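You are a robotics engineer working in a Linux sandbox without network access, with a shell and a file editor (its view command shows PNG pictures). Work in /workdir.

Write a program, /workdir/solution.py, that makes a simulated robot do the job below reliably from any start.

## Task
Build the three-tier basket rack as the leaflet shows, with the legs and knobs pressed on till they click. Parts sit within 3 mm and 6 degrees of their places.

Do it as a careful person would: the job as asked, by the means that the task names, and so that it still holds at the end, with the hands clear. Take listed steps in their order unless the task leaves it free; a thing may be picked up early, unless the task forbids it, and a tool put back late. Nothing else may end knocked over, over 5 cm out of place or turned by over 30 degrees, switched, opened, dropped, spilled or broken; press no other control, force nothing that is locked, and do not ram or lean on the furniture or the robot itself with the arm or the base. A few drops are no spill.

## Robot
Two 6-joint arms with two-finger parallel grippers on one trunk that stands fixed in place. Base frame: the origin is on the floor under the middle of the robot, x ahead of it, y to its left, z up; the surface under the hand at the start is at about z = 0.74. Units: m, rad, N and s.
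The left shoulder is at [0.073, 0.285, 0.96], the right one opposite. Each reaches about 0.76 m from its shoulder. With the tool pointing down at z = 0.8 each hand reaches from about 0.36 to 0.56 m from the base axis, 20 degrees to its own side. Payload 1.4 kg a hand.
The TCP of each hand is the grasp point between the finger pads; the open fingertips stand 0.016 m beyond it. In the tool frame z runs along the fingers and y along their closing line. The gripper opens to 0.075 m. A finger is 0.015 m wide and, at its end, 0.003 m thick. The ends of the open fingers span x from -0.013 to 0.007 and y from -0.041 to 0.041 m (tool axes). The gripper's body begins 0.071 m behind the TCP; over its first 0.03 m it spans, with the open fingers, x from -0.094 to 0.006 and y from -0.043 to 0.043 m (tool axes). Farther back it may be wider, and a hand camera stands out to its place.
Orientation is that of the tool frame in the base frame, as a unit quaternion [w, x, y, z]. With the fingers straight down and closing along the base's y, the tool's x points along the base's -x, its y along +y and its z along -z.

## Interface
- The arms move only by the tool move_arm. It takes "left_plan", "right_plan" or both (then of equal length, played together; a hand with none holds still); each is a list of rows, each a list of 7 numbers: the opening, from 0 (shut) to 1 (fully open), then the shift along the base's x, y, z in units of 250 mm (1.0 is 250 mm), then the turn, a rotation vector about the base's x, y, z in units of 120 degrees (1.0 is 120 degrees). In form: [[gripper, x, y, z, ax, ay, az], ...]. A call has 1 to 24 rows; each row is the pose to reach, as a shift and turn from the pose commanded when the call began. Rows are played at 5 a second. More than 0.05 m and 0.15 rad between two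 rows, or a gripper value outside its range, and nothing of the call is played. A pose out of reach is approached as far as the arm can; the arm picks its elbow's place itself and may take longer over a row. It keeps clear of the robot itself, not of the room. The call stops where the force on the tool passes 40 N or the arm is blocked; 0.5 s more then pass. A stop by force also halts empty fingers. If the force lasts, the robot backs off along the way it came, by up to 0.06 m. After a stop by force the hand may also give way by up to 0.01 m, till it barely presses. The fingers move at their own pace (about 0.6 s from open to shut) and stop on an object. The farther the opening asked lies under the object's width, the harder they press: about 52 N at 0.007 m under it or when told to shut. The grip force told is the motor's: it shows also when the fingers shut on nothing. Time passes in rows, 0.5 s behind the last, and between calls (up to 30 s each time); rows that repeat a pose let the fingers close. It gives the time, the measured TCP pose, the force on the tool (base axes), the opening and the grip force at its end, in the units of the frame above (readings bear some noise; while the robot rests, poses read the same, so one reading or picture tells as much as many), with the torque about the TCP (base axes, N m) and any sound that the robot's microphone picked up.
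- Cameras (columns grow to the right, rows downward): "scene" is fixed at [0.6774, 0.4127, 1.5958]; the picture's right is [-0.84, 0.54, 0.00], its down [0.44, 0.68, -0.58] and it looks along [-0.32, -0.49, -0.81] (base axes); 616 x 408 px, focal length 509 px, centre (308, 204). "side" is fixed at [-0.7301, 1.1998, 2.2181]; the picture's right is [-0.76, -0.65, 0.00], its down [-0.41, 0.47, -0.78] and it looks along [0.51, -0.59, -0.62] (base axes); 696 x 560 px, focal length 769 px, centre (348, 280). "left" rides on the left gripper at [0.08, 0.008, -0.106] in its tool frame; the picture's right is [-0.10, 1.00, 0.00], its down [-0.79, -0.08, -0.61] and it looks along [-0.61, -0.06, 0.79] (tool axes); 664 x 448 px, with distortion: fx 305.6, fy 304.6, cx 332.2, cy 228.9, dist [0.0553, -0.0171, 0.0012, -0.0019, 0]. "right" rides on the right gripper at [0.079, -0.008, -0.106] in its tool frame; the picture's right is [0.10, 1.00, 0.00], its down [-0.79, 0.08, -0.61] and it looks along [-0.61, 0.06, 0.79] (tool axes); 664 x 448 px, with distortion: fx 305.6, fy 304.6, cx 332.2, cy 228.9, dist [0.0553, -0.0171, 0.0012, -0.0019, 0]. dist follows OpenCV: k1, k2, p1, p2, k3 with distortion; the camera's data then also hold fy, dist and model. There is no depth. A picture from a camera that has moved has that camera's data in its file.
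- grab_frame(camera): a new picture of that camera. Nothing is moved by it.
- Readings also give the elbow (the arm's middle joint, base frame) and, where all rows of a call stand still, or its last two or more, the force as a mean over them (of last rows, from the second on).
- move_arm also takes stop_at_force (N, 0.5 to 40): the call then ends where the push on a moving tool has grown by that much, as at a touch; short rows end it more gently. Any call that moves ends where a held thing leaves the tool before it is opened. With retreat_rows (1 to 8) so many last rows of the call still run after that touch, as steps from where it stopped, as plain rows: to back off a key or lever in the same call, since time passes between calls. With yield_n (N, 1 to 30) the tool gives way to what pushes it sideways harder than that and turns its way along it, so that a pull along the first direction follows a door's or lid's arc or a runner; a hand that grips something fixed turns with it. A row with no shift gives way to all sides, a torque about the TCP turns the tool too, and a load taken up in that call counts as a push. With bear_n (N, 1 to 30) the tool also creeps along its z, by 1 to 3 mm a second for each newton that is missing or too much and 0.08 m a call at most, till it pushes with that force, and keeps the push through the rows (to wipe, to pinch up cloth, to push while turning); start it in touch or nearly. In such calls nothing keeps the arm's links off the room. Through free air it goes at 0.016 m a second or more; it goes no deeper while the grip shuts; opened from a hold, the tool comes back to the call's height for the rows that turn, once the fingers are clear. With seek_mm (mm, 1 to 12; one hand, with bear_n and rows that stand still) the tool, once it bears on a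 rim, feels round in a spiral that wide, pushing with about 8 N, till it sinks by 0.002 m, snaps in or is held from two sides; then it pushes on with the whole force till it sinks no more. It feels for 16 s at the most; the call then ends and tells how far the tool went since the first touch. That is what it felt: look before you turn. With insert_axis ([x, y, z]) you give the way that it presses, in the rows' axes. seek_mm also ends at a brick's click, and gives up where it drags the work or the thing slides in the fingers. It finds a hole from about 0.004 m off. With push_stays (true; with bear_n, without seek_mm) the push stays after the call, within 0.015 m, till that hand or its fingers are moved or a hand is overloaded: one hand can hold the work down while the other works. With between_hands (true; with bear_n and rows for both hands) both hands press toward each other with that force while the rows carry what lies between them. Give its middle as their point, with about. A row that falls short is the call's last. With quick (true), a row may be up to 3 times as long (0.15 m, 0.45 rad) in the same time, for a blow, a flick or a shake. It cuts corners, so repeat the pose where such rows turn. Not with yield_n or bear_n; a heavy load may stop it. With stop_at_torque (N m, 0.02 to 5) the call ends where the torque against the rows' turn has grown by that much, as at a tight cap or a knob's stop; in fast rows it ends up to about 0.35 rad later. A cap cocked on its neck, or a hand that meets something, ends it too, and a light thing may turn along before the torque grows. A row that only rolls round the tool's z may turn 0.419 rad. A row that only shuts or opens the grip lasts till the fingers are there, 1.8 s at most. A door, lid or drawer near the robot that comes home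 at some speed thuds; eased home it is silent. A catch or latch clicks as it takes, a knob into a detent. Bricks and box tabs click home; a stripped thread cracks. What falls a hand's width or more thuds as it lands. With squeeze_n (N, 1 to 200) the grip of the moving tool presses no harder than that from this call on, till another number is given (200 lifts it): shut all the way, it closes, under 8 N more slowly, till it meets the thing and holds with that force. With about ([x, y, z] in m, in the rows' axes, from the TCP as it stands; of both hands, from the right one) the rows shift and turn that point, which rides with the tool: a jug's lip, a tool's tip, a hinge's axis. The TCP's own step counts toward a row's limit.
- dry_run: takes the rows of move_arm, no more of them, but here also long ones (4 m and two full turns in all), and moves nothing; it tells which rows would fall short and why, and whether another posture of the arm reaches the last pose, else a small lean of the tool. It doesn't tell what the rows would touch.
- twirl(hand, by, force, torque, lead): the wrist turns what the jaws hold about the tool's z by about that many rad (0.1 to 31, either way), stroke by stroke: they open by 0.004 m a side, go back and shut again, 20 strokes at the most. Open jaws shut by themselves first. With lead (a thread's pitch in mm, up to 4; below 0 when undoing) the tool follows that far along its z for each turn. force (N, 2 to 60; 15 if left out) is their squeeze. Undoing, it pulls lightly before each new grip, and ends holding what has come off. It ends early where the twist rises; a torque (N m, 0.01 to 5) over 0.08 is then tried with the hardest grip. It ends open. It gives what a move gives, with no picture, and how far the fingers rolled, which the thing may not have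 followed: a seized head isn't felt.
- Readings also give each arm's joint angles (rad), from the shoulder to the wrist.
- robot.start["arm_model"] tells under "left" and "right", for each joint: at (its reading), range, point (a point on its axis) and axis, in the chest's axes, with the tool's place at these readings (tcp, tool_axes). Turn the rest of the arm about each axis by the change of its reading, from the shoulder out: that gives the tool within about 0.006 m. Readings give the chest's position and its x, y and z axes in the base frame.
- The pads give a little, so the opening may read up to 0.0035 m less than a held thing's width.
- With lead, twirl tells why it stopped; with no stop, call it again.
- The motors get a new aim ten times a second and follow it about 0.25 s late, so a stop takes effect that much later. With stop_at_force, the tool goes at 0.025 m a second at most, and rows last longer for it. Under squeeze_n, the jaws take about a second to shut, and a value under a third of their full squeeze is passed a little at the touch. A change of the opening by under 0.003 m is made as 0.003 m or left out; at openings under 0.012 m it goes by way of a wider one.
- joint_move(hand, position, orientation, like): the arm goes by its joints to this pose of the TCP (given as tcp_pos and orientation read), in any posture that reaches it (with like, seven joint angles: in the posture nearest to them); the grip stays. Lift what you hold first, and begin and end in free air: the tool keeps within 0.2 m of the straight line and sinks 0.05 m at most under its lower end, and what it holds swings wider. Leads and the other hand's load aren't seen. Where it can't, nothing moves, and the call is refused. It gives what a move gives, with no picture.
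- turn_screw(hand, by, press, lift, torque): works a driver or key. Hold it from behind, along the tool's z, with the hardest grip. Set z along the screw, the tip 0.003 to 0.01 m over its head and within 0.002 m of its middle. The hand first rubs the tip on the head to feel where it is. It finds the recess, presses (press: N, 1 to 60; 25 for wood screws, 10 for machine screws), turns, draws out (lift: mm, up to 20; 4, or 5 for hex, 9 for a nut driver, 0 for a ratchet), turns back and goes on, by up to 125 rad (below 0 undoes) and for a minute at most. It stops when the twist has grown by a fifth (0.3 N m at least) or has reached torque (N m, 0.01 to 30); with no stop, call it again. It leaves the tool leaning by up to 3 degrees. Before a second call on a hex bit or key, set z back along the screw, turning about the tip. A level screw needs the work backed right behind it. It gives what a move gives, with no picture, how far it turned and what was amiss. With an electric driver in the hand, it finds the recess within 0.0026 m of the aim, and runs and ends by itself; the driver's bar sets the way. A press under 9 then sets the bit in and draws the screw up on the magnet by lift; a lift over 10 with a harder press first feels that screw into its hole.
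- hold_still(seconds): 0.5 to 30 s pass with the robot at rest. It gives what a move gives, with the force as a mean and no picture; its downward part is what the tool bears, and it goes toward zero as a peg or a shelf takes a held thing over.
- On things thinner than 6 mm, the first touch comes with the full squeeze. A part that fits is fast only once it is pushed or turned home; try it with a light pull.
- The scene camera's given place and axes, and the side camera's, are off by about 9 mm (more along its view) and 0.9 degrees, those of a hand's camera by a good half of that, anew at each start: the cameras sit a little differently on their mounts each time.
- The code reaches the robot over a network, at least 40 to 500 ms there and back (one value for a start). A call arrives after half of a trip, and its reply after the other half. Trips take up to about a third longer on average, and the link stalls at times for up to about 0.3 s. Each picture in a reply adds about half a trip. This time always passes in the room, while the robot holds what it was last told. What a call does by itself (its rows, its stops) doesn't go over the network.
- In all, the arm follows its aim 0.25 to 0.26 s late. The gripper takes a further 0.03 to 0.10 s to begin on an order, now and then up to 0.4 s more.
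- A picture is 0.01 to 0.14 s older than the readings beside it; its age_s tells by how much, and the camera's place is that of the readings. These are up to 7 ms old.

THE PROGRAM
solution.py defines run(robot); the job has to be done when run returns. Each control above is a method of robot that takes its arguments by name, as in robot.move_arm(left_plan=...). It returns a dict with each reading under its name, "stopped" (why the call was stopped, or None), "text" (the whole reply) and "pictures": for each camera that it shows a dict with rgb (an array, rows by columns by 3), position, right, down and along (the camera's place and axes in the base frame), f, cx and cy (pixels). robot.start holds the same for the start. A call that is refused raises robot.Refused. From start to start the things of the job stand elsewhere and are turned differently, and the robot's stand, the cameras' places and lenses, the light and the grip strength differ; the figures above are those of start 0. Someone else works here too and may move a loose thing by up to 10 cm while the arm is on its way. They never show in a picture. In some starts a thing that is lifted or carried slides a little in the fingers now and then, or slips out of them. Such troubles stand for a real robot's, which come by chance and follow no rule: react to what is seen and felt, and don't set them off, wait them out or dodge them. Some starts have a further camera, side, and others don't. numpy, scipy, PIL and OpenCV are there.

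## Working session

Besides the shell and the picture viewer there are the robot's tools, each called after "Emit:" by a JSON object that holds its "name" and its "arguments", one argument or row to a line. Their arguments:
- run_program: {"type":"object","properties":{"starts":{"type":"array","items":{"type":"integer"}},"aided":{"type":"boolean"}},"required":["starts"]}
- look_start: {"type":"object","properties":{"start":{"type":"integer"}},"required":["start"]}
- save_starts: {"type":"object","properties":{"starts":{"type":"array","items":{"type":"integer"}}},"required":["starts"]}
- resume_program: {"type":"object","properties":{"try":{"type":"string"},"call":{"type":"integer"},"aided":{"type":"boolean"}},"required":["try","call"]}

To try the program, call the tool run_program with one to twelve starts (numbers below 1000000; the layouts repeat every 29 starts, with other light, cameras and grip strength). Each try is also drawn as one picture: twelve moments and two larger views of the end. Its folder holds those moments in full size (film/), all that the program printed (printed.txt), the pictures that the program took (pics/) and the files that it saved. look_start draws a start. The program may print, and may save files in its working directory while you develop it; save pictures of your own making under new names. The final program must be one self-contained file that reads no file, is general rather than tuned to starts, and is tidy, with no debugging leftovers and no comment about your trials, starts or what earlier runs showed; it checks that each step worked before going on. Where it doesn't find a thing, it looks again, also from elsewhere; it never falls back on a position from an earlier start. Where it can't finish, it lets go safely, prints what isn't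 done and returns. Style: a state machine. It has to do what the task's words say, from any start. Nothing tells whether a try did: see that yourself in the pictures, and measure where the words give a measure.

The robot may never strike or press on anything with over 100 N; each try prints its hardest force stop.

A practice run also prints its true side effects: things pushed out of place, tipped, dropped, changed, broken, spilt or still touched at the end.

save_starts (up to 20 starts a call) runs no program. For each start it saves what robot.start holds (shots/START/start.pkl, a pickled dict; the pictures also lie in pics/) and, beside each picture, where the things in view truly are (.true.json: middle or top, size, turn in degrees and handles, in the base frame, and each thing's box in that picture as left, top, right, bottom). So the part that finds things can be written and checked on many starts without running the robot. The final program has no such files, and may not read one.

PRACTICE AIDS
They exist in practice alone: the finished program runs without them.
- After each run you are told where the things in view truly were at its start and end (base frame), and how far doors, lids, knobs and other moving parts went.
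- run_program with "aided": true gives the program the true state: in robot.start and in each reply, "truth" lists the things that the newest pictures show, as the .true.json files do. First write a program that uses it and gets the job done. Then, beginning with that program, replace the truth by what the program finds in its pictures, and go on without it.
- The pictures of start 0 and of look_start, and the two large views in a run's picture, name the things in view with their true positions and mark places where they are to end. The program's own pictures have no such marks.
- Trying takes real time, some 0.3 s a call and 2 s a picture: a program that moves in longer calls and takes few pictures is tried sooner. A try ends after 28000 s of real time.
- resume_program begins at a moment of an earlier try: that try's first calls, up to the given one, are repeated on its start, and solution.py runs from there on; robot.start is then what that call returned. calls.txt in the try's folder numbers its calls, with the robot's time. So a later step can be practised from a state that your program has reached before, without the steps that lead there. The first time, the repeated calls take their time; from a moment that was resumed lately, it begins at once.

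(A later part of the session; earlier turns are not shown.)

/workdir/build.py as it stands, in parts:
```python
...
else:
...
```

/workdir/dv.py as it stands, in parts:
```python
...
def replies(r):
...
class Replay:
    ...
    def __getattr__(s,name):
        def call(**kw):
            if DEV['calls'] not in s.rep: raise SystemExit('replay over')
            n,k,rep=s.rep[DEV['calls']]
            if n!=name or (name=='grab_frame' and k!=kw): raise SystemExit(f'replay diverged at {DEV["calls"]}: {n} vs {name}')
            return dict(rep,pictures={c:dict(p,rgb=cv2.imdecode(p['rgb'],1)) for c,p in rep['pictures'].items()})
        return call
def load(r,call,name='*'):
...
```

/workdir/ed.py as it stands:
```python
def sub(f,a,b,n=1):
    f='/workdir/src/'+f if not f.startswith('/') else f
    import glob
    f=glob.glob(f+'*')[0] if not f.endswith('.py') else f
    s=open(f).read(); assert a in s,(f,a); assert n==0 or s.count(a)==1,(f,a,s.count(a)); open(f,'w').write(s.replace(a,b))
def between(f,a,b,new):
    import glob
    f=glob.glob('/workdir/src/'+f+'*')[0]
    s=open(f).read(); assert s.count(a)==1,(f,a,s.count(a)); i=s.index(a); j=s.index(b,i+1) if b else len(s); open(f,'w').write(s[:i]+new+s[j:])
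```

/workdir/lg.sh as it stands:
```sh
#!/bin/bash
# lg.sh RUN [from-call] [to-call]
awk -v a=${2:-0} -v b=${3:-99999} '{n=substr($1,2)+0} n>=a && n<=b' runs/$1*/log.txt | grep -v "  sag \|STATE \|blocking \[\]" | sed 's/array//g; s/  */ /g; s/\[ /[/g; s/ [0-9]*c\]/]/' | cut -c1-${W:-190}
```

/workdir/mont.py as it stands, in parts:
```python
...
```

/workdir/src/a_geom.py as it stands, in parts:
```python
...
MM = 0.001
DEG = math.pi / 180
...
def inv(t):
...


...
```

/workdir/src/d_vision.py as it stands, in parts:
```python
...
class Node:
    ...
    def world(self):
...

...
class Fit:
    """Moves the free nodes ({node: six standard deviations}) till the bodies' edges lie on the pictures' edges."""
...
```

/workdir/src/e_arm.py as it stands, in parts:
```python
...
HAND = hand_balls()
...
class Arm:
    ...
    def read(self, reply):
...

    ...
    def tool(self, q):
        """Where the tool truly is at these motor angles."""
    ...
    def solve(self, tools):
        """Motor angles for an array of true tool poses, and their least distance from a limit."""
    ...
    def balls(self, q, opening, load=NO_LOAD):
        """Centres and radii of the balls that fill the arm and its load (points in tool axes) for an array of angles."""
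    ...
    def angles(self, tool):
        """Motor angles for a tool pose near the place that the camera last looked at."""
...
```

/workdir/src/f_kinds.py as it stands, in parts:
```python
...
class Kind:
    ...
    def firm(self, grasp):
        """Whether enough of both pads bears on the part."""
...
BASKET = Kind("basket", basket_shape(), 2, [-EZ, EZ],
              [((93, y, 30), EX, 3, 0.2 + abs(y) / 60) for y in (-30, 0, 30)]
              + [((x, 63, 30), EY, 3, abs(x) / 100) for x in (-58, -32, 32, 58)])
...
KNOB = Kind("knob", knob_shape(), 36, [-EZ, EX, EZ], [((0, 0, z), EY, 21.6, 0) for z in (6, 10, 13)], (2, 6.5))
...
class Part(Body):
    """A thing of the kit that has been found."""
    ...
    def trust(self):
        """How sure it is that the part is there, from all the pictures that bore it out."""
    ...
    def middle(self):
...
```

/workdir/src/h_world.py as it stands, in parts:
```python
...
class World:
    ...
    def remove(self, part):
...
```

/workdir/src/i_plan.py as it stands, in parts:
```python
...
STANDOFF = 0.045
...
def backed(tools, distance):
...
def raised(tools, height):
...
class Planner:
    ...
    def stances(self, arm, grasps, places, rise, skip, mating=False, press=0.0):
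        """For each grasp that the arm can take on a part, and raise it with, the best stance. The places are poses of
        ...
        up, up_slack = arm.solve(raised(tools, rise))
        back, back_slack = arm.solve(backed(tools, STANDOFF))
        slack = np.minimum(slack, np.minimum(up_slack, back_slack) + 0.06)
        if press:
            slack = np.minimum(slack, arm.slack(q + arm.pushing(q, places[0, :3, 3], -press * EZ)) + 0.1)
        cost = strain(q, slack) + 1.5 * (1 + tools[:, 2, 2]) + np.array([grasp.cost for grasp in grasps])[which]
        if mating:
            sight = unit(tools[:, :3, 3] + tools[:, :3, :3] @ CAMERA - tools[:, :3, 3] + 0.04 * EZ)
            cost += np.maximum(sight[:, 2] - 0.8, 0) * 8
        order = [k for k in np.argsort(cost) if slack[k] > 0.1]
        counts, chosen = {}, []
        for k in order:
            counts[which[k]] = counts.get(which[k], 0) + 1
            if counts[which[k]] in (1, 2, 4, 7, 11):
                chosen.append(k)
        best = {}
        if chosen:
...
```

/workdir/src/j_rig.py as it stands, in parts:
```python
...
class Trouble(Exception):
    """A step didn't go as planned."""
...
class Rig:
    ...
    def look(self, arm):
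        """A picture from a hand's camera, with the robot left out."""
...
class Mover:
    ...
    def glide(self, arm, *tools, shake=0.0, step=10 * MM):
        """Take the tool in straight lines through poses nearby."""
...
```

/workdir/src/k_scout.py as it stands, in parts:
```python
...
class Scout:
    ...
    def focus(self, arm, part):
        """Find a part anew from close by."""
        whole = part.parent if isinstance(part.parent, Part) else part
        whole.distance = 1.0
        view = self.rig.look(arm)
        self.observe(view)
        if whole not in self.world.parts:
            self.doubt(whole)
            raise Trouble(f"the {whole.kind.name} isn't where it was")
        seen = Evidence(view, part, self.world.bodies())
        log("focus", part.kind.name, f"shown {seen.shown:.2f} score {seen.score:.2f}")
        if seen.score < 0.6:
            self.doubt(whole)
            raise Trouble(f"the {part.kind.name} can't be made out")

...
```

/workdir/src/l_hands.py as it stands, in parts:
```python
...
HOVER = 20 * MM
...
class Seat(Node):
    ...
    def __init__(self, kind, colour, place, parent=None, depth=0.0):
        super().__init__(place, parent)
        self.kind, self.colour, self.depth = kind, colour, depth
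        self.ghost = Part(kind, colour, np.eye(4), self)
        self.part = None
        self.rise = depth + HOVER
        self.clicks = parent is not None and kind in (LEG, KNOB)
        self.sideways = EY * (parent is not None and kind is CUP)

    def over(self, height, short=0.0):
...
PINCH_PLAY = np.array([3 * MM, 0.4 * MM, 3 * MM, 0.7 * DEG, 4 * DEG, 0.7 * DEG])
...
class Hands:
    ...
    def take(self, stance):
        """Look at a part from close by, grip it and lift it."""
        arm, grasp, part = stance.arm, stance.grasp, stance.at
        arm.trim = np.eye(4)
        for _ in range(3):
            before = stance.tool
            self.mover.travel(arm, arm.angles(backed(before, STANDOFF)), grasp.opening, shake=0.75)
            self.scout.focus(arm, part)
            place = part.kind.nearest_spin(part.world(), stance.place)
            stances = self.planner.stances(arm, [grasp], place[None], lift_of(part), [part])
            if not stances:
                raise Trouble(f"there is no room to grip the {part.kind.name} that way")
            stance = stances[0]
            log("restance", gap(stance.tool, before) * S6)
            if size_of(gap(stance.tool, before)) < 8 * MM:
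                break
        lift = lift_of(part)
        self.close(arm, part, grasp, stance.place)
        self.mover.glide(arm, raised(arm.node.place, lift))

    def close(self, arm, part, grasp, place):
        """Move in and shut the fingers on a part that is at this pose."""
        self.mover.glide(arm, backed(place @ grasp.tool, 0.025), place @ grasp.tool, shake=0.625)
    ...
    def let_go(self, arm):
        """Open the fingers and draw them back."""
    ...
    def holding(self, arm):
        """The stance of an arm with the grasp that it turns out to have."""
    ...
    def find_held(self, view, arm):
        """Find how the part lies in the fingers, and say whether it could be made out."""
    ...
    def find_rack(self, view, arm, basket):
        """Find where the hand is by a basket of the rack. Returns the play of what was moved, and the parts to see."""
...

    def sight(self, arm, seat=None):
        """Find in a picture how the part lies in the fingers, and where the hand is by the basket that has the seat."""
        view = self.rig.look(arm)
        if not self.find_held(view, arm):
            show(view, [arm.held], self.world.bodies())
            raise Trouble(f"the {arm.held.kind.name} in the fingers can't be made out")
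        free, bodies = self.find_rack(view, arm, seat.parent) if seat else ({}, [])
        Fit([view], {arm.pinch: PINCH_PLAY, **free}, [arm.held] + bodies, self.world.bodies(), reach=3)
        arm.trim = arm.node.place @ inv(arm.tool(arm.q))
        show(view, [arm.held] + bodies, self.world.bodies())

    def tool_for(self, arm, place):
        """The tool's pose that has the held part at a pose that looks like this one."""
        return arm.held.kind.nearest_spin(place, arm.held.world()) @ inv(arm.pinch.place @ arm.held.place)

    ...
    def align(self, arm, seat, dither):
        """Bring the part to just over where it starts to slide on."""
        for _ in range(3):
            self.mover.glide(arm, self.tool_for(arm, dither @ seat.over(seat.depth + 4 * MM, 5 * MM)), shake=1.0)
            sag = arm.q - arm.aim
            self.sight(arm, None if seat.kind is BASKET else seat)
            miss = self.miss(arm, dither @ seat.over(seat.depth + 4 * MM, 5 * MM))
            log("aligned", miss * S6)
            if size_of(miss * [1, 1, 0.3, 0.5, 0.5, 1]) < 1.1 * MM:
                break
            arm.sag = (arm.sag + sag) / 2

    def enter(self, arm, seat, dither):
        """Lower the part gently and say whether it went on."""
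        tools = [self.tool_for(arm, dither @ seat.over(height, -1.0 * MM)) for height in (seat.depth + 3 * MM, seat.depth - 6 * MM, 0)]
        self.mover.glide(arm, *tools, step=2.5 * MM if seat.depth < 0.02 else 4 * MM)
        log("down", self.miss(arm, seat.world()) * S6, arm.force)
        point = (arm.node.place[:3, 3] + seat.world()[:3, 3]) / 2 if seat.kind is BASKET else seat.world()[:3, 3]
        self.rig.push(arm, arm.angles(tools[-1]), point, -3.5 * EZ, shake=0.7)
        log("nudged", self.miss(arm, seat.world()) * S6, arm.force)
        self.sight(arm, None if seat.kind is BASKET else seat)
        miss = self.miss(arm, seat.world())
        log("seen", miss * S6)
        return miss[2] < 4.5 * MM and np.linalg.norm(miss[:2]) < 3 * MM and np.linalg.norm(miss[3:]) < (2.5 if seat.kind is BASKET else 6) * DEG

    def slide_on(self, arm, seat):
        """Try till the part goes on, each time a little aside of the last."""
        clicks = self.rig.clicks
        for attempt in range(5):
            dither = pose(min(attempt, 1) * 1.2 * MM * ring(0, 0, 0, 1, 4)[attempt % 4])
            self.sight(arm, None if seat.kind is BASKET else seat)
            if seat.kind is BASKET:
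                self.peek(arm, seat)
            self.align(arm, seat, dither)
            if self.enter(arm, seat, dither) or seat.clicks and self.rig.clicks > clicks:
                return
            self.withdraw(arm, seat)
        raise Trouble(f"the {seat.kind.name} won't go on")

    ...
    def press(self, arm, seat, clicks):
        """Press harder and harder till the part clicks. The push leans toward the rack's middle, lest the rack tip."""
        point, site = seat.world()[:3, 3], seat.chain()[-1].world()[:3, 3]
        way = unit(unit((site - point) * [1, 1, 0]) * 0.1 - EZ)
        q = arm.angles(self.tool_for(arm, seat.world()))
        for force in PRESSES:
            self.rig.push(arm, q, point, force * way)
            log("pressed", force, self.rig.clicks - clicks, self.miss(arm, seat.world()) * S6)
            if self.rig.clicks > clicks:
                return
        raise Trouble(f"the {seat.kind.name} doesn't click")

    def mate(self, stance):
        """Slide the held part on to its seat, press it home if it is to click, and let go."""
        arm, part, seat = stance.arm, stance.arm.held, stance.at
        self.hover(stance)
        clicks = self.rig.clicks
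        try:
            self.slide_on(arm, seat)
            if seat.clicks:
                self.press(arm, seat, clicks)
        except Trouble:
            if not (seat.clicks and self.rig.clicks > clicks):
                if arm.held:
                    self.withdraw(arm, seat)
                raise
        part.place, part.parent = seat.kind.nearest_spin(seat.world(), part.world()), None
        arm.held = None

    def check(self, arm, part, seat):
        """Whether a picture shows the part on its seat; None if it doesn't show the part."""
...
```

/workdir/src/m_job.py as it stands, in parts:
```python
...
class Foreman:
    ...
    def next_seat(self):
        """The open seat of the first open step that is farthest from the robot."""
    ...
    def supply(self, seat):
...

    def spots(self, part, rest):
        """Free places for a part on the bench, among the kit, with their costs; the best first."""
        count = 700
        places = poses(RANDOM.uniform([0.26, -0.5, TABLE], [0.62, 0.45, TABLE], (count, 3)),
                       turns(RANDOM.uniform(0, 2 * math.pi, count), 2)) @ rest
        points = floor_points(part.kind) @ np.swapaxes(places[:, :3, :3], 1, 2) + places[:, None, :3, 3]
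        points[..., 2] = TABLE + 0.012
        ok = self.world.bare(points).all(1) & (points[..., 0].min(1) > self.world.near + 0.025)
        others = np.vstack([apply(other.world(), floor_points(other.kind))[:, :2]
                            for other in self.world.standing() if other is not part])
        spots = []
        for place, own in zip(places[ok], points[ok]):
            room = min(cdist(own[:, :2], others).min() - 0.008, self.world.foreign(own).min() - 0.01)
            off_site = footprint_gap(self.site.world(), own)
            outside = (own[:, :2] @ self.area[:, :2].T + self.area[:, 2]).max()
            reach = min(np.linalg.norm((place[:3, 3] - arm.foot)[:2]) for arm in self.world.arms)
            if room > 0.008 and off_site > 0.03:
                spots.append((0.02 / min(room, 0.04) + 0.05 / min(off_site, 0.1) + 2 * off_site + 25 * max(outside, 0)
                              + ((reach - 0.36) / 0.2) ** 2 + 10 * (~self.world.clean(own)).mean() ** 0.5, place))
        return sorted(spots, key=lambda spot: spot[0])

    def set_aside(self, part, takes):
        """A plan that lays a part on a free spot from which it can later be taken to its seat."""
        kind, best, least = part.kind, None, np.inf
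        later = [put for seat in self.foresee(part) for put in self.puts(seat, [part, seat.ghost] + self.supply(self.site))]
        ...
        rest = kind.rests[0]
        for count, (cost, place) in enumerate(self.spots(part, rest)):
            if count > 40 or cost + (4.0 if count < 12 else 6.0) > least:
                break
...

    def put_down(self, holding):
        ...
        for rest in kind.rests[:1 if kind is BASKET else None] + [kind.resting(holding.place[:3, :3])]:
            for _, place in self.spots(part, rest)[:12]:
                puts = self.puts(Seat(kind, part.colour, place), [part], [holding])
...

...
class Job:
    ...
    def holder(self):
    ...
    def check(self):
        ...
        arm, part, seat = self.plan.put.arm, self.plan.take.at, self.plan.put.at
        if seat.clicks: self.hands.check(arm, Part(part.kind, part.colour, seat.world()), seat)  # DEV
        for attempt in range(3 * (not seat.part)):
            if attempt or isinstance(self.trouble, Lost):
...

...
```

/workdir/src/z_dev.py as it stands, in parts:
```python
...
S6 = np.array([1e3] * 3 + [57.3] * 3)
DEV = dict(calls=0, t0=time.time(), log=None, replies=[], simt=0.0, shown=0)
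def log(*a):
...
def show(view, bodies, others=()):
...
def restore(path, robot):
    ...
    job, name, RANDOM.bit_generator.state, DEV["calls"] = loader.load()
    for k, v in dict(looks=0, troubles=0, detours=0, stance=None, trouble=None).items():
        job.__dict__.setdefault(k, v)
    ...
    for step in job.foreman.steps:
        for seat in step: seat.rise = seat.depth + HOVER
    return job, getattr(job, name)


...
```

```bash
cd /workdir && W=150 ./lg.sh 017 260 | grep "PLAN\|PRINT\|CHECK\|pressed\|seen\|TEXT\|pass"
```

```text
[273 674s] seen [1.01 0.54 1.93 0.17 -0.5 -0. ]
[274 678s] TEXT heard: snap
[274 678s] pressed 19 1 [0.54 0.52 0.25 0.1 -0.26 -0. ]
[277 682s] CHECK leg shown 0.00 score 0.00 edges 0.00 [0.05 0.01 -0.02 0.01 -0.01 -0. ]
[277 682s] PLAN white leg l c0.7 at[365. 252. 760.] tilt0 -> pass l c0.3 at[326. -157. 863.] tilt58 r c0.8 at[340. -197. 875.] tilt51 -> SEAT r c0.3 a
[289 717s] pass fit [-5.46 3.36 -5.36 0.27 0.2 0.42] shown 0.76 score 0.85 edges 0.94
[306 760s] seen [0.21 0.64 1.41 0.14 -0.37 -0. ]
[307 764s] TEXT heard: snap
[307 764s] pressed 19 1 [0.81 0.1 0.17 -0.15 -0.23 -0. ]
[310 767s] CHECK leg shown 0.11 score 0.87 edges 0.78 [0.62 0.54 0.39 -0.58 0.43 0. ]
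[310 767s] PLAN white leg r c0.7 at[239. -291. 760.] tilt10 -> pass r c0.2 at[366. 158. 844.] tilt50 l c0.9 at[374. 203. 854.] tilt58 -> SEAT l c0.4 a
[321 800s] pass fit [-6.37 -5.13 -6.72 -0.36 0.1 -0.39] shown 0.74 score 0.81 edges 0.82
[335 839s] seen [0.56 -0.61 0.73 0.09 -0. -0. ]
[336 843s] TEXT heard: snap
[336 843s] pressed 19 1 [0.7 -0.4 -0.48 -0.01 0.05 0. ]
[339 846s] CHECK leg shown 0.00 score 0.00 edges 0.00 [-0.08 -0.35 0.34 0.42 0.13 -0. ]
[339 846s] PLAN red basket r c0.5 at[524. -482. 772.] tilt20 -> SEAT r c0.6 at[392. -107. 975.] tilt20 grasp [93. -3. 32.] [0. 0.34 -0.94]
[359 891s] seen [-0.66 -0.17 0.88 -0.04 -0.02 0.08]
[362 895s] CHECK basket shown 0.71 score 0.88 edges 0.94 [-1.93 0.25 0.55 -0.04 0.06 0.29]
[362 895s] PLAN white divider r c0.9 at[397. -525. 783.] tilt40 -> SEAT r c0.7 at[414. -16. 984.] tilt40 grasp [3. 0. 35.] [-0.64 0. -0.77]
[375 928s] seen [0.28 0.26 -0.55 -0.05 -0.18 0.14]
[378 932s] CHECK divider shown 0.48 score 0.99 edges 0.99 [0.25 -0.2 -0.35 -0.54 -0.24 0.08]
[378 932s] PLAN black knob l c1.1 at[273. -219. 757.] tilt30 -> SEAT l c0.6 at[491. 60. 1002.] tilt30 grasp [-5. 0. 17.] [0.5 0. -0.87]
[393 972s] seen [-2.24 2.26 3.45 -2.17 -2.18 -0.01]
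[402 990s] seen [-2.2 2.32 3.59 -2.59 -2.63 -0. ]
[413 1013s] seen [-2.49 2.33 3.58 -2.14 -2.24 -0. ]
[420 1027s] seen [-3.07 2.69 3.87 -0.93 -0.91 -0. ]
[427 1042s] seen [-2.28 2.33 3.61 -2.12 -2.31 -0. ]
[428 1046s] PRINT the knob won't go on
[430 1054s] PRINT the left arm finds no free way
[430 1054s] PRINT Not done: black knob, black knob, black knob, black knob, blue cup, blue cup
```

View /workdir/runs/017_start0/film.png

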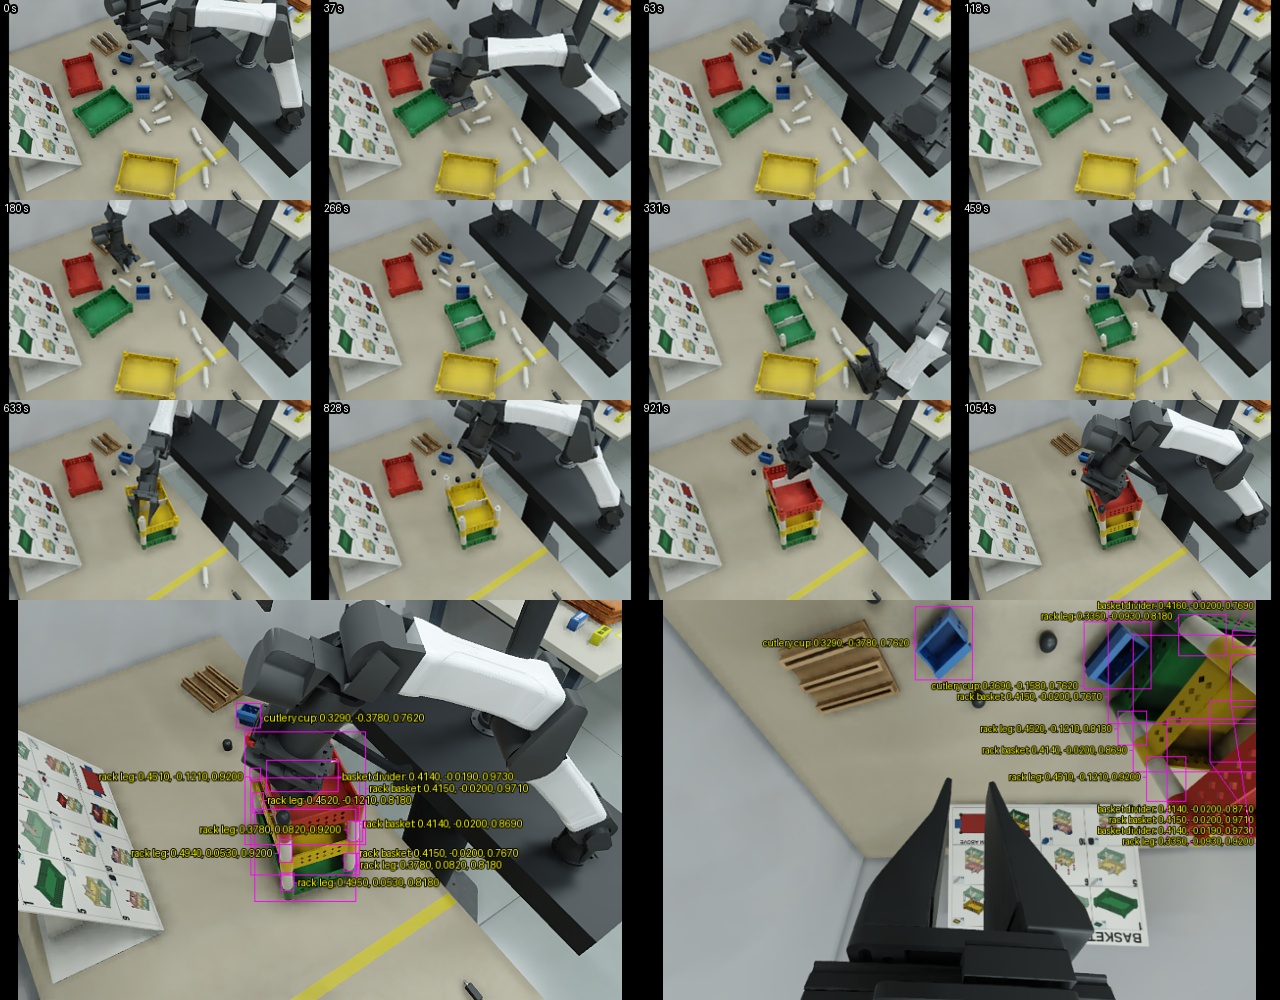

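```bash
cd /workdir && W=150 ./lg.sh 017 378 402; ls runs/017_start0/dev/v03[89]* ; python3 - <<'EOF'
import cv2,glob,numpy as np
fs=sorted(glob.glob('/workdir/runs/017_start0/dev/v03[89]*'))
ims=[cv2.imread(f)[150:550,300:750] for f in (fs[0],fs[-3],fs[-2],fs[-1])]
cv2.imwrite('/workdir/tmp/a.png',np.vstack([np.hstack(ims[:2]),np.hstack(ims[2:])]))
EOF
```

```text
[378 932s] rack shown 0.94 score 0.94 edges 0.93 [([-0.69, 0.59, 0. , -0. , -0. , -0.02]), ([0.17, -0.15, -0.09, -0.02, 0.01, -0. ]), ([-0.01, -0.02, 
[378 932s] CHECK divider shown 0.48 score 0.99 edges 0.99 [0.25 -0.2 -0.35 -0.54 -0.24 0.08]
[378 932s] PLAN black knob l c1.1 at[273. -219. 757.] tilt30 -> SEAT l c0.6 at[491. 60. 1002.] tilt30 grasp [-5. 0. 17.] [0.5 0. -0.87]
[382 946s] focus knob shown 1.00 score 1.00
[382 946s] restance [3.26 -1.88 0. 0. 0. 0. ]
[383 950s] at grasp [-0.91 -0.2 1.69 -0.12 0.09 0.01]
[384 951s] closed 20.400000000000002 21.6
[388 961s] held knob shown 0.55 score 0.88 edges 1.00 [0.37 -0.03 -1.02 0.04 -1.45 -0.02]
[388 961s] rack shown 0.52 score 0.91 edges 0.86 [([0.19, -0.7 , 0. , 0. , -0. , -0.25]), ([-0.05, 0.17, -0.98, 0.04, -0.02, -0.01]), ([0.02, 0.01, 0.
[390 965s] held knob shown 0.55 score 0.88 edges 1.00 [-0.08 -0.01 0.12 0.05 0.05 -0.03]
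[390 965s] rack shown 0.48 score 0.89 edges 0.84 [([-0.08, 0.21, 0. , -0. , -0. , 0.02]), ([0.02, -0.05, -0.25, 0.03, -0.01, 0. ]), ([-0.01, -0. , 0.0
[390 965s] aligned [0.02 -0.37 -1.52 0.15 0.23 0. ]
[391 969s] down [0.04 -0.55 2.32 -0.17 -0.26 -0. ] [8.8 -5.2 5.2]
[392 972s] nudged [0.87 -0.57 1.71 -0.24 -0.36 -0. ] [2.2 -0.9 2.7]
[393 972s] held knob shown 0.54 score 0.81 edges 0.98 [3.48 0.07 -3.8 0.02 -1.52 -0.03]
[393 972s] rack shown 0.43 score 0.89 edges 0.86 [([0.3 , 0.01, -0. , 0. , 0. , -0.08]), ([-0.08, -0. , 0.03, -0.01, -0.06, -0. ]), ([-0. , 0.01, -0. 
[393 972s] seen [-2.24 2.26 3.45 -2.17 -2.18 -0.01]
[395 976s] held knob shown 0.55 score 0.89 edges 1.00 [-4. -0.06 4.12 0.04 3.61 -0. ]
[395 976s] rack shown 0.52 score 0.90 edges 0.86 [([0.29, 0.05, -0. , -0. , 0. , -0.12]), ([-0.07, -0.01, 0.18, 0.01, -0.07, -0. ]), ([-0. , 0.01, -0.
[397 980s] held knob shown 0.54 score 0.85 edges 0.95 [0.34 -0.03 -0.03 0.05 -1.98 -0.02]
[397 980s] rack shown 0.49 score 0.89 edges 0.85 [([-0.79, -0.28, 0. , 0. , -0. , -0.16]), ([0.2 , 0.07, -0.21, -0. , 0. , 0.01]), ([0.01, -0.02, 0.02
[397 980s] aligned [1.51 -0.84 0.75 -1.7 -1.64 -0. ]
[399 984s] held knob shown 0.54 score 0.85 edges 0.94 [-0.08 0.02 0.03 -0.03 0.43 0.01]
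[399 984s] rack shown 0.50 score 0.92 edges 0.88 [([0.5 , 0.46, 0. , 0. , 0. , 0.13]), ([-0.13, -0.12, -0.01, -0.03, -0.02, -0. ]), ([-0.02, 0.01, 0. 
[399 984s] aligned [0.18 0.68 0.52 0.35 0.11 0. ]
[400 987s] down [0.39 0.58 2.81 -0.33 -0.28 -0. ] [5.9 -4. 2.7]
[401 990s] nudged [0.19 0.59 1.71 -0.34 -0.25 -0. ] [-1.5 0.3 -0.1]
[402 990s] held knob shown 0.54 score 0.79 edges 0.95 [3.25 0.04 -3.35 0. -2.3 -0.01]
[402 990s] rack shown 0.43 score 0.88 edges 0.84 [([0.25, 0.26, -0. , -0. , 0. , 0.25]), ([-0.06, -0.06, 0.12, 0. , -0.07, -0.01]), ([-0.01, 0.01, -0.
[402 990s] seen [-2.2 2.32 3.59 -2.59 -2.63 -0. ]
runs/017_start0/dev/v0388_44.jpg
runs/017_start0/dev/v0390_45.jpg
runs/017_start0/dev/v0393_46.jpg
runs/017_start0/dev/v0395_47.jpg
runs/017_start0/dev/v0397_48.jpg
runs/017_start0/dev/v0399_49.jpg
```

View /workdir/tmp/a.png

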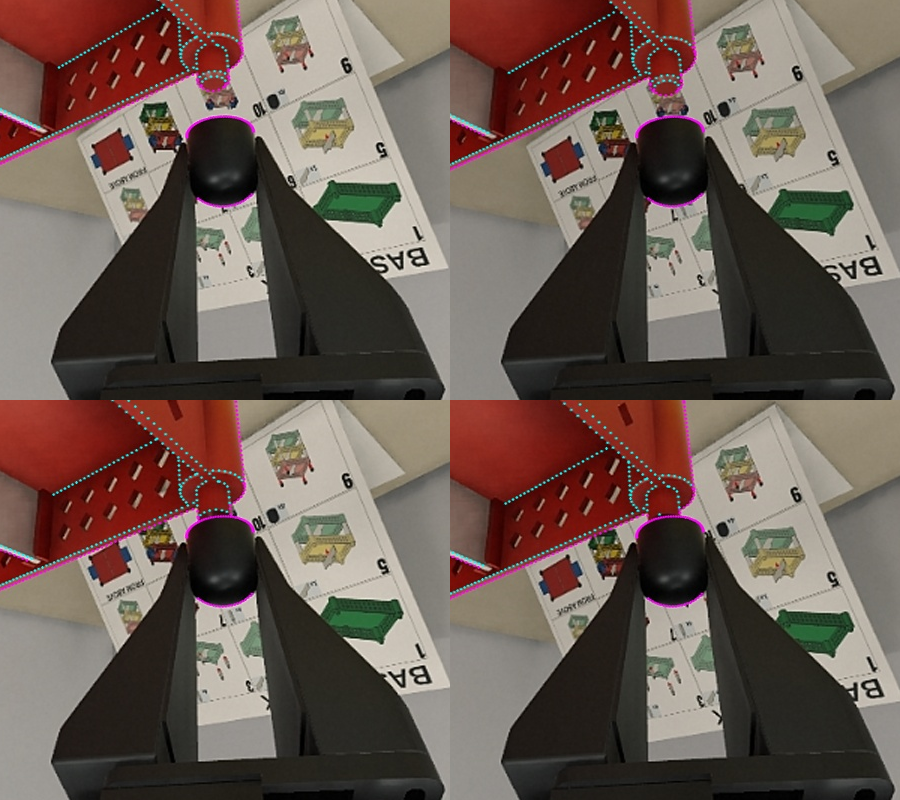

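```bash
cd /workdir && python3 - <<'EOF'
exec(open('dv.py').read())
R=replies('017')
ims=[]
for c,f in ((390,'45'),(393,'46')):
    raw=cv2.imdecode(R[c][2]['pictures']['left']['rgb'],1)[...,::-1]
    a=cv2.resize(raw[150:250,300:400],None,fx=4.5,fy=4.5,interpolation=cv2.INTER_CUBIC)
    a=(255*(a/255.)**0.6).astype(np.uint8)
    b=cv2.resize(cv2.imread(f'runs/017_start0/dev/v0{c}_{f}.jpg')[225:375,450:600],None,fx=3,fy=3,interpolation=cv2.INTER_CUBIC)
    ims.append(np.hstack([a,b]))
cv2.imwrite('tmp/a.png',np.vstack(ims))
EOF
```

```text
(no output)
```

View /workdir/tmp/a.png

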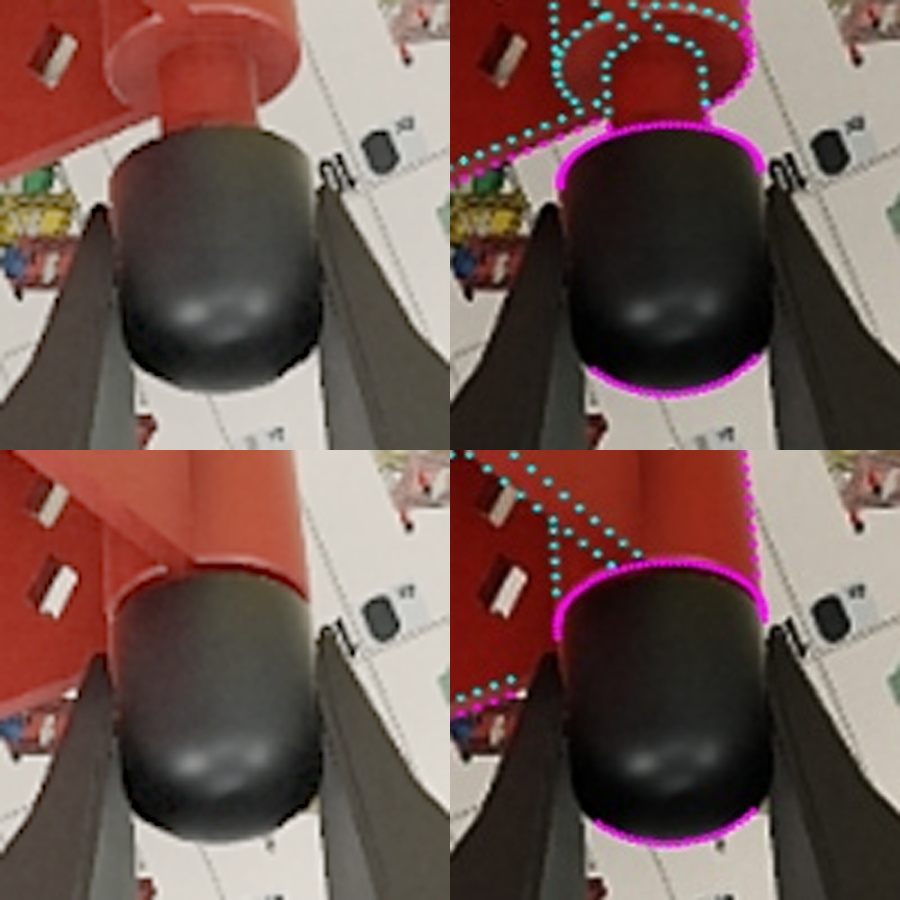

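```bash
cd /workdir && cat > /tmp/t2.py <<'EOF'
exec(open('dv.py').read())
job,st=load('017',428,'decide')
arm=job.holder(); h=job.hands.holding(arm); F=job.foreman; seat=F.next_seat()
print(h.grasp.tool, h.grasp.width, h.grasp.opening, KNOB.firm(h.grasp), h.at in F.supply(seat), h.at.trust())
pl=F.planner
print(pl.stances(arm,[h.grasp],seat.world()@KNOB.spins,seat.rise,[h.at],True,23))
W=job.world
c,r=arm.balls(arm.q[None],arm.width,arm.load()); print('room now',W.room(c,r,[h.at]))
room=np.array([W.room(c[0,k][None,None],r[k:k+1],[h.at])[0] for k in range(len(r))]); k=room.argmin(); print(k,len(HAND),c[0,k],r[k],room[k])
print([ (b.kind.name,b.colour,b.middle().round(3),b.trust()) for b in W.parts if not b.built])
print(len(F.spots(h.at,KNOB.rests[0])))
EOF
python3 /tmp/t2.py
```

```text
[[-0.9   0.    0.43  0.  ]
 [ 0.01  1.    0.01 -0.  ]
 [-0.43  0.01 -0.9   0.02]
 [ 0.    0.    0.    1.  ]] 0.0216 0.0376 True True 2.1178858914538843
[]
room now [0.02]
192 104 [0.5  0.05 1.02] 0.0 0.02000862039425483
[('cup', 'blue', array([ 0.33, -0.38,  0.76]), np.float64(2.4001130700852475)), ('cup', 'blue', array([ 0.37, -0.16,  0.76]), np.float64(2.4244932698010744)), ('knob', 'black', array([ 0.27, -0.45,  0.75]), np.float64(2.292448333257849)), ('knob', 'black', array([ 0.42, -0.34,  0.75]), np.float64(1.6061372385187205)), ('knob', 'black', array([ 0.35, -0.24,  0.75]), np.float64(2.1408557312890757)), ('holder', 'wood', array([ 0.36, -0.53,  0.75]), np.float64(1.7541016715467055)), ('knob', 'black', array([0.49, 0.06, 1.03]), np.float64(2.1178858914538843))]
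437
```

```bash
cd /workdir && cat >> /tmp/t2.py <<'EOF'
print('q',arm.q,arm.limits.T)
tools=seat.world()@KNOB.spins@h.grasp.tool
q,sl=arm.solve(tools); print(sl.round(2)); print(arm.solve(raised(tools,seat.rise))[1].round(2)); print(arm.solve(backed(tools,STANDOFF))[1].round(2))
print(W.room(*arm.balls(q,h.grasp.opening),[h.at])*1e3)
for cost,place in F.spots(h.at,KNOB.rests[0])[:3]:
    tools=place@KNOB.spins@h.grasp.tool; q,sl=arm.solve(tools); print(place[:3,3],sl.max(),(W.room(*arm.balls(q,h.grasp.opening),[h.at])*1e3).max())
EOF
python3 /tmp/t2.py | tail -n +10
```

```text
q [-0.49  0.67  0.5   1.45  0.16  0.23] [[-3.02 -1.54 -0.21 -1.3  -1.54 -2.06]
 [ 2.58  2.06  2.81  1.78  1.54  2.06]]
[-0.51 -0.27 -0.07  0.13  0.24  0.32  0.36  0.38  0.37  0.33  0.27  0.17 -0.04 -0.22 -0.46 -0.7  -0.95 -1.18 -1.4  -1.6  -1.77 -1.92 -2.03 -2.11 -2.16 -2.17 -2.16 -2.12
 -2.04 -1.94 -1.8  -1.64 -1.45 -1.23 -1.   -0.75]
[-0.95 -0.72 -0.51 -0.32 -0.17 -0.06  0.01  0.04  0.02 -0.04 -0.15 -0.29 -0.47 -0.67 -0.9  -1.13 -1.37 -1.6  -1.82 -2.01 -2.17 -2.31 -2.42 -2.5  -2.54 -2.56 -2.55 -2.5
 -2.43 -2.33 -2.2  -2.04 -1.86 -1.65 -1.42 -1.19]
[-1.01 -0.71 -0.44 -0.2  -0.04  0.13  0.19  0.22  0.21  0.16  0.05 -0.14 -0.37 -0.64 -0.93 -1.23 -1.54 -1.83 -2.11 -2.35 -2.57 -2.75 -2.89 -3.   -3.06 -3.08 -3.07 -3.01
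 -2.92 -2.79 -2.62 -2.41 -2.17 -1.91 -1.62 -1.32]
[-8.43 -0.4   6.63  8.18  8.16  6.77  4.75  3.03  1.5   0.09  0.29  2.9   5.39 -0.08 -6.72 -9.19 -2.16 -3.88 -0.16 -2.96 -5.25 -3.56 -4.95 -5.51 -4.36 -4.27 -4.14 -2.48
 -1.38 -1.47 -3.22 -3.49 -4.31 -3.41 -3.03 -7.18]
[ 0.43 -0.25  0.74] -1.4402028304123626 -21.28162048852952
[ 0.44 -0.25  0.74] -1.538251609497307 -27.741819076972345
[ 0.42 -0.24  0.74] -1.1928463315165145 -17.239869350725264
```

```bash
cd /workdir && cat > /tmp/e4.py <<'EOF'
from ed import *
sub('l_','''        self.mover.glide(arm, raised(arm.node.place, lift))
''','''        self.mover.glide(arm, raised(arm.node.place, lift))
        if part.kind is BASKET:
            self.find_held(self.rig.look(arm), arm)
''')
between('l_','    def sight(self','    def tool_for(self','''    def sight(self, arm, seat=None, held=True):
        """Find in a picture how the part lies in the fingers, and where the hand is by the basket that has the seat."""
        view = self.rig.look(arm)
        if held and not self.find_held(view, arm):
            show(view, [arm.held], self.world.bodies())
            raise Trouble(f"the {arm.held.kind.name} in the fingers can't be made out")
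        free, bodies = self.find_rack(view, arm, seat.parent) if seat else ({}, [])
        if held:
            free[arm.pinch], bodies = PINCH_PLAY, [arm.held] + bodies
        Fit([view], free, bodies, self.world.bodies(), reach=3)
        arm.trim = arm.node.place @ inv(arm.tool(arm.q))
        show(view, bodies, self.world.bodies())

''')
between('l_','''        self.sight(arm, None if seat.kind is BASKET else seat)
        miss = self.miss(arm, seat.world())
        log("seen"''','    def slide_on','''        self.sight(arm, None if seat.kind is BASKET else seat, held=not seat.clicks)
        miss = self.miss(arm, seat.world())
        log("seen", miss * S6)
        return np.linalg.norm(miss[:3]) < 6 * MM and np.linalg.norm(miss[3:]) < (2.5 if seat.kind is BASKET else 7) * DEG

''')
sub('l_','''        q = arm.angles(self.tool_for(arm, seat.world()))
        for force''','''        q = arm.angles(raised(arm.node.place, -self.miss(arm, seat.world())[2]))
        for force''')
sub('l_','self.rise = depth + HOVER','self.rise = depth + HOVER * (1.5 if kind is BASKET and parent else 1)')
sub('z_','seat.rise = seat.depth + HOVER','seat.rise = seat.depth + HOVER * (1.5 if seat.kind is BASKET and seat.parent else 1)')
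sub('i_','cost += np.maximum(sight[:, 2] - 0.8, 0) * 8','cost += np.maximum(sight[:, 2] - 0.8, 0) * 8 + np.maximum(0.4 - slack, 0) * 4')
sub('k_','if seen.score < 0.6:\n            self.doubt','if seen.score < 0.6 and seen.edges < 0.8:\n            self.doubt')
sub('m_','''        if seat.clicks: self.hands.check(arm, Part(part.kind, part.colour, seat.world()), seat)  # DEV
''','')
sub('m_','def spots(self, part, rest):','def spots(self, part, rest, arms):')
sub('m_','''[:2]) for arm in self.world.arms)
            if room''','''[:2]) for arm in arms)
            if room''')
sub('m_','enumerate(self.spots(part, rest)):','enumerate(self.spots(part, rest, {take.arm for take in takes})):')
sub('m_','self.spots(part, rest)[:12]','self.spots(part, rest, [holding.arm])[:100]')
sub('m_','''                if arm.held:
                    self.hands.let_go(arm)
''','''                if arm.held:
                    self.world.remove(arm.held)
                    self.hands.let_go(arm)
''')
EOF
python3 /tmp/e4.py && python3 build.py 017_start0 378 decide; head -3 runs/017_start0/calls.txt; grep -c . runs/017_start0/calls.txt
```

```text
/workdir/runs/017_start0/dev/s0378_decide.pk
1 0.4 s grab_frame
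2 2.6 s move_arm
3 6.0 s move_arm
430
```

Emit:
{"name": "resume_program", "arguments": {
  "try": "017_start0",
  "call": 378
}}

```text
start 0: the program ran to its end; ended at 1214 s after 114 calls; force stops 0; side effects: none; picture: runs/018_start0/film.png
truly, at the start (base frame, m): rack basket middle [0.55, -0.167, 0.767], turned 7.0 degrees; basket divider middle [0.323, -0.541, 0.771], turned -81.0 degrees; rack basket middle [0.544, 0.158, 0.767], turned 138.0 degrees; basket divider middle [0.359, -0.535, 0.771], turned -81.0 degrees; rack basket middle [0.544, -0.395, 0.767], turned -102.0 degrees; basket divider middle [0.394, -0.529, 0.771], turned -81.0 degrees; cutlery cup middle [0.329, -0.378, 0.762], turned -55.0 degrees; cutlery cup middle [0.369, -0.158, 0.762], turned 148.0 degrees; rack leg middle [0.445, -0.022, 0.75], turned -89.0 degrees; rack leg middle [0.261, -0.298, 0.75], turned -14.0 degrees; rack leg middle [0.378, 0.271, 0.75], turned 55.0 degrees; rack leg middle [0.35, -0.067, 0.75], turned 8.0 degrees; rack leg middle [0.304, 0.129, 0.75], turned 77.0 degrees; rack leg middle [0.314, 0.219, 0.75], turned 88.0 degrees; rack leg middle [0.376, -0.005, 0.75], turned -12.0 degrees; rack leg middle [0.273, -0.105, 0.75], turned 82.0 degrees
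truly, at the end (base frame, m): rack basket middle [0.424, -0.017, 0.767], turned 81.0 degrees; basket divider middle [0.424, -0.017, 0.769], turned -9.0 degrees; rack basket middle [0.43, -0.032, 0.875], turned 77.0 degrees; basket divider middle [0.43, -0.04, 0.856], turned 14.0 degrees; rack basket middle [0.418, -0.02, 0.923], turned -104.0 degrees; basket divider middle [0.42, -0.02, 0.942], turned -15.0 degrees; cutlery cup middle [0.329, -0.378, 0.762], turned -55.0 degrees; cutlery cup middle [0.369, -0.158, 0.762], turned 148.0 degrees; rack leg middle [0.47, -0.083, 0.866], turned 171.0 degrees; rack leg middle [0.29, -0.139, 0.75], turned 65.0 degrees; rack leg middle [0.267, 0.078, 0.75], turned -44.0 degrees; rack leg middle [0.51, 0.113, 0.75], turned 23.0 degrees; rack leg middle [0.35, -0.096, 0.818], turned 121.0 degrees; rack leg middle [0.468, -0.116, 0.818], turned 147.0 degrees; rack leg middle [0.497, 0.062, 0.818], turned 141.0 degrees; rack leg middle [0.379, 0.081, 0.818], turned -139.0 degrees
the red basket isn't where it was
the rack can't be found
the red basket isn't where it was
the rack can't be found
the red basket isn't where it was
the rack can't be found
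the red basket isn't where it was
the rack can't be found
the red basket isn't where it was
the rack can't be found
the red basket isn't where it was
the rack can't be found
Not done: black knob, black knob, black knob, black knob, blue cup, blue cup
calls 492 sim 1213.5 cpu 14 real 1018
```

View /workdir/runs/018_start0/film.png

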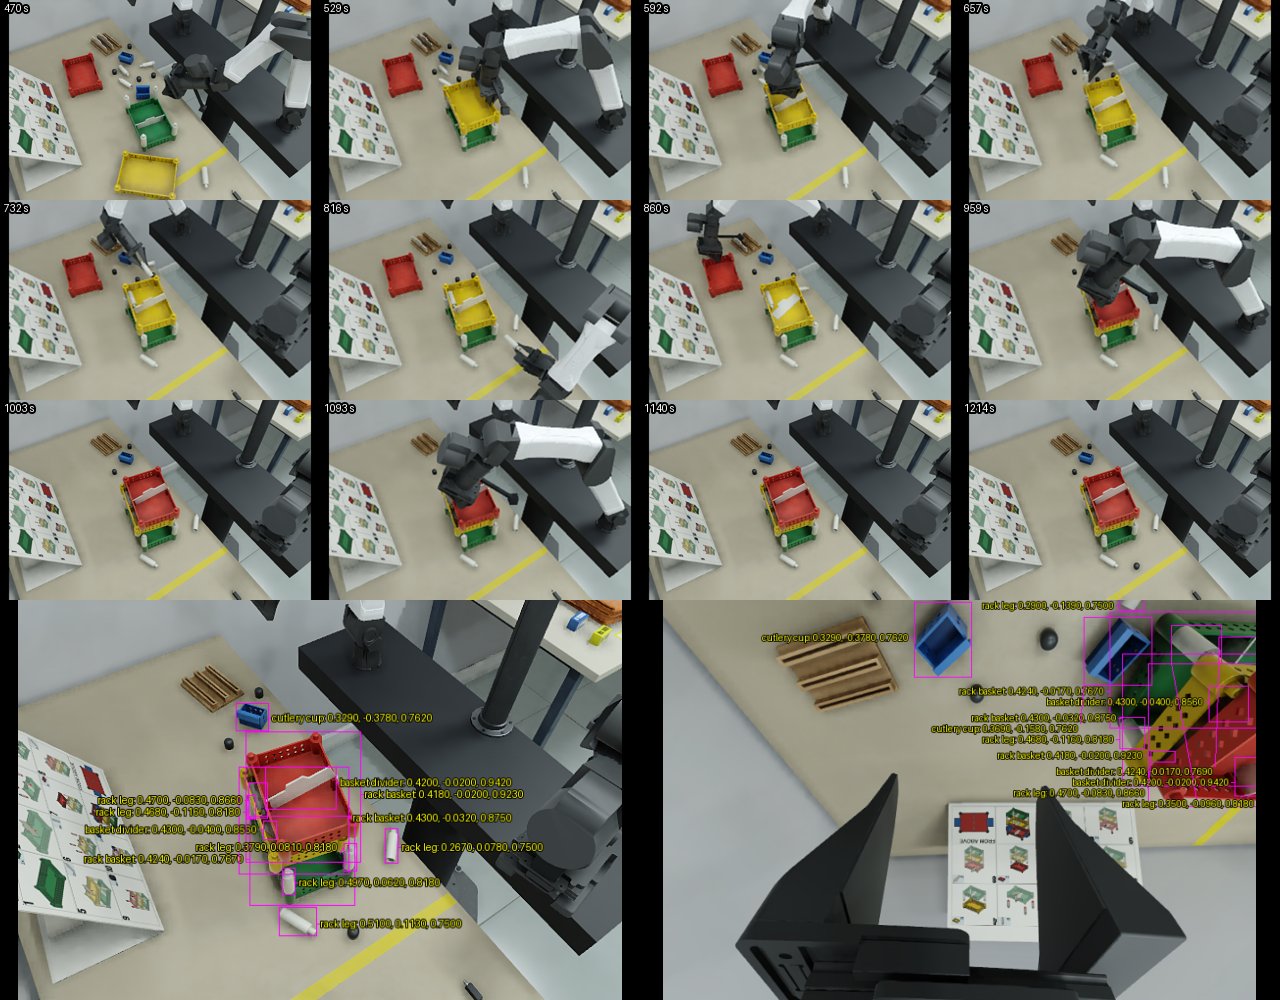

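```bash
cd /workdir && W=150 ./lg.sh 018 378 400; diff <(head -378 runs/017_start0/calls.txt) <(head -378 runs/018_start0/calls.txt) | head -20
```

```text
[378 0s] PLAN black knob l c1.1 at[273. -219. 757.] tilt30 -> SEAT l c0.6 at[491. 60. 1002.] tilt30 grasp [-5. 0. 17.] [0.5 0. -0.87]
[382 946s] focus knob shown 1.00 score 1.00
[382 946s] restance [3.28 -1.46 0. 0. 0. 0. ]
[383 950s] at grasp [-0.92 -0.83 1.88 -0.16 -0.02 -0.06]
[384 952s] closed 20.400000000000002 21.6
[388 962s] held knob shown 0.55 score 0.89 edges 1.00 [-0.24 0. -0.68 0.04 -0.93 -0.02]
[388 962s] rack shown 0.52 score 0.09 edges 0.15 [([0., 0., 0., 0., 0., 0.]), ([0., 0., 0., 0., 0., 0.]), ([0., 0., 0., 0., 0., 0.])]
[388 962s] PRINT the red basket isn't where it was
[399 987s] PRINT the rack can't be found
[399 987s] PLAN black knob l c0.0 at[287. 343. 1066.] tilt9 -> SEAT l c1.4 at[491. 59. 1003.] tilt29 grasp [-5. -1. 18.] [0.49 0. -0.87]
200,208c200,208
< 200 504.6 s move_arm
< 201 506.9 s move_arm
< 202 508.4 s move_arm
< 203 510.3 s move_arm
< 204 510.7 s grab_frame
< 205 516.3 s move_arm
< 206 516.7 s grab_frame
< 207 520.3 s move_arm
< 208 521.8 s move_arm
---
> 200 504.5 s move_arm
> 201 506.8 s move_arm
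> 202 508.3 s move_arm
> 203 510.2 s move_arm
> 204 510.6 s grab_frame
> 205 516.2 s move_arm
> 206 516.6 s grab_frame
> 207 520.1 s move_arm
> 208 521.6 s move_arm
```

```bash
cd /workdir && python3 - <<'EOF'
from ed import *
sub('l_','seat.over(height, -1.0 * MM)','seat.over(height, -2 * MM)')
between('z_','    for k, v in dict(looks','    return job, getattr','')
EOF
python3 build.py; df -h /workdir | tail -1; du -sh runs
```

```text
None
/dev/vda        252G  2.6G   79G   4% /
991M	runs
```

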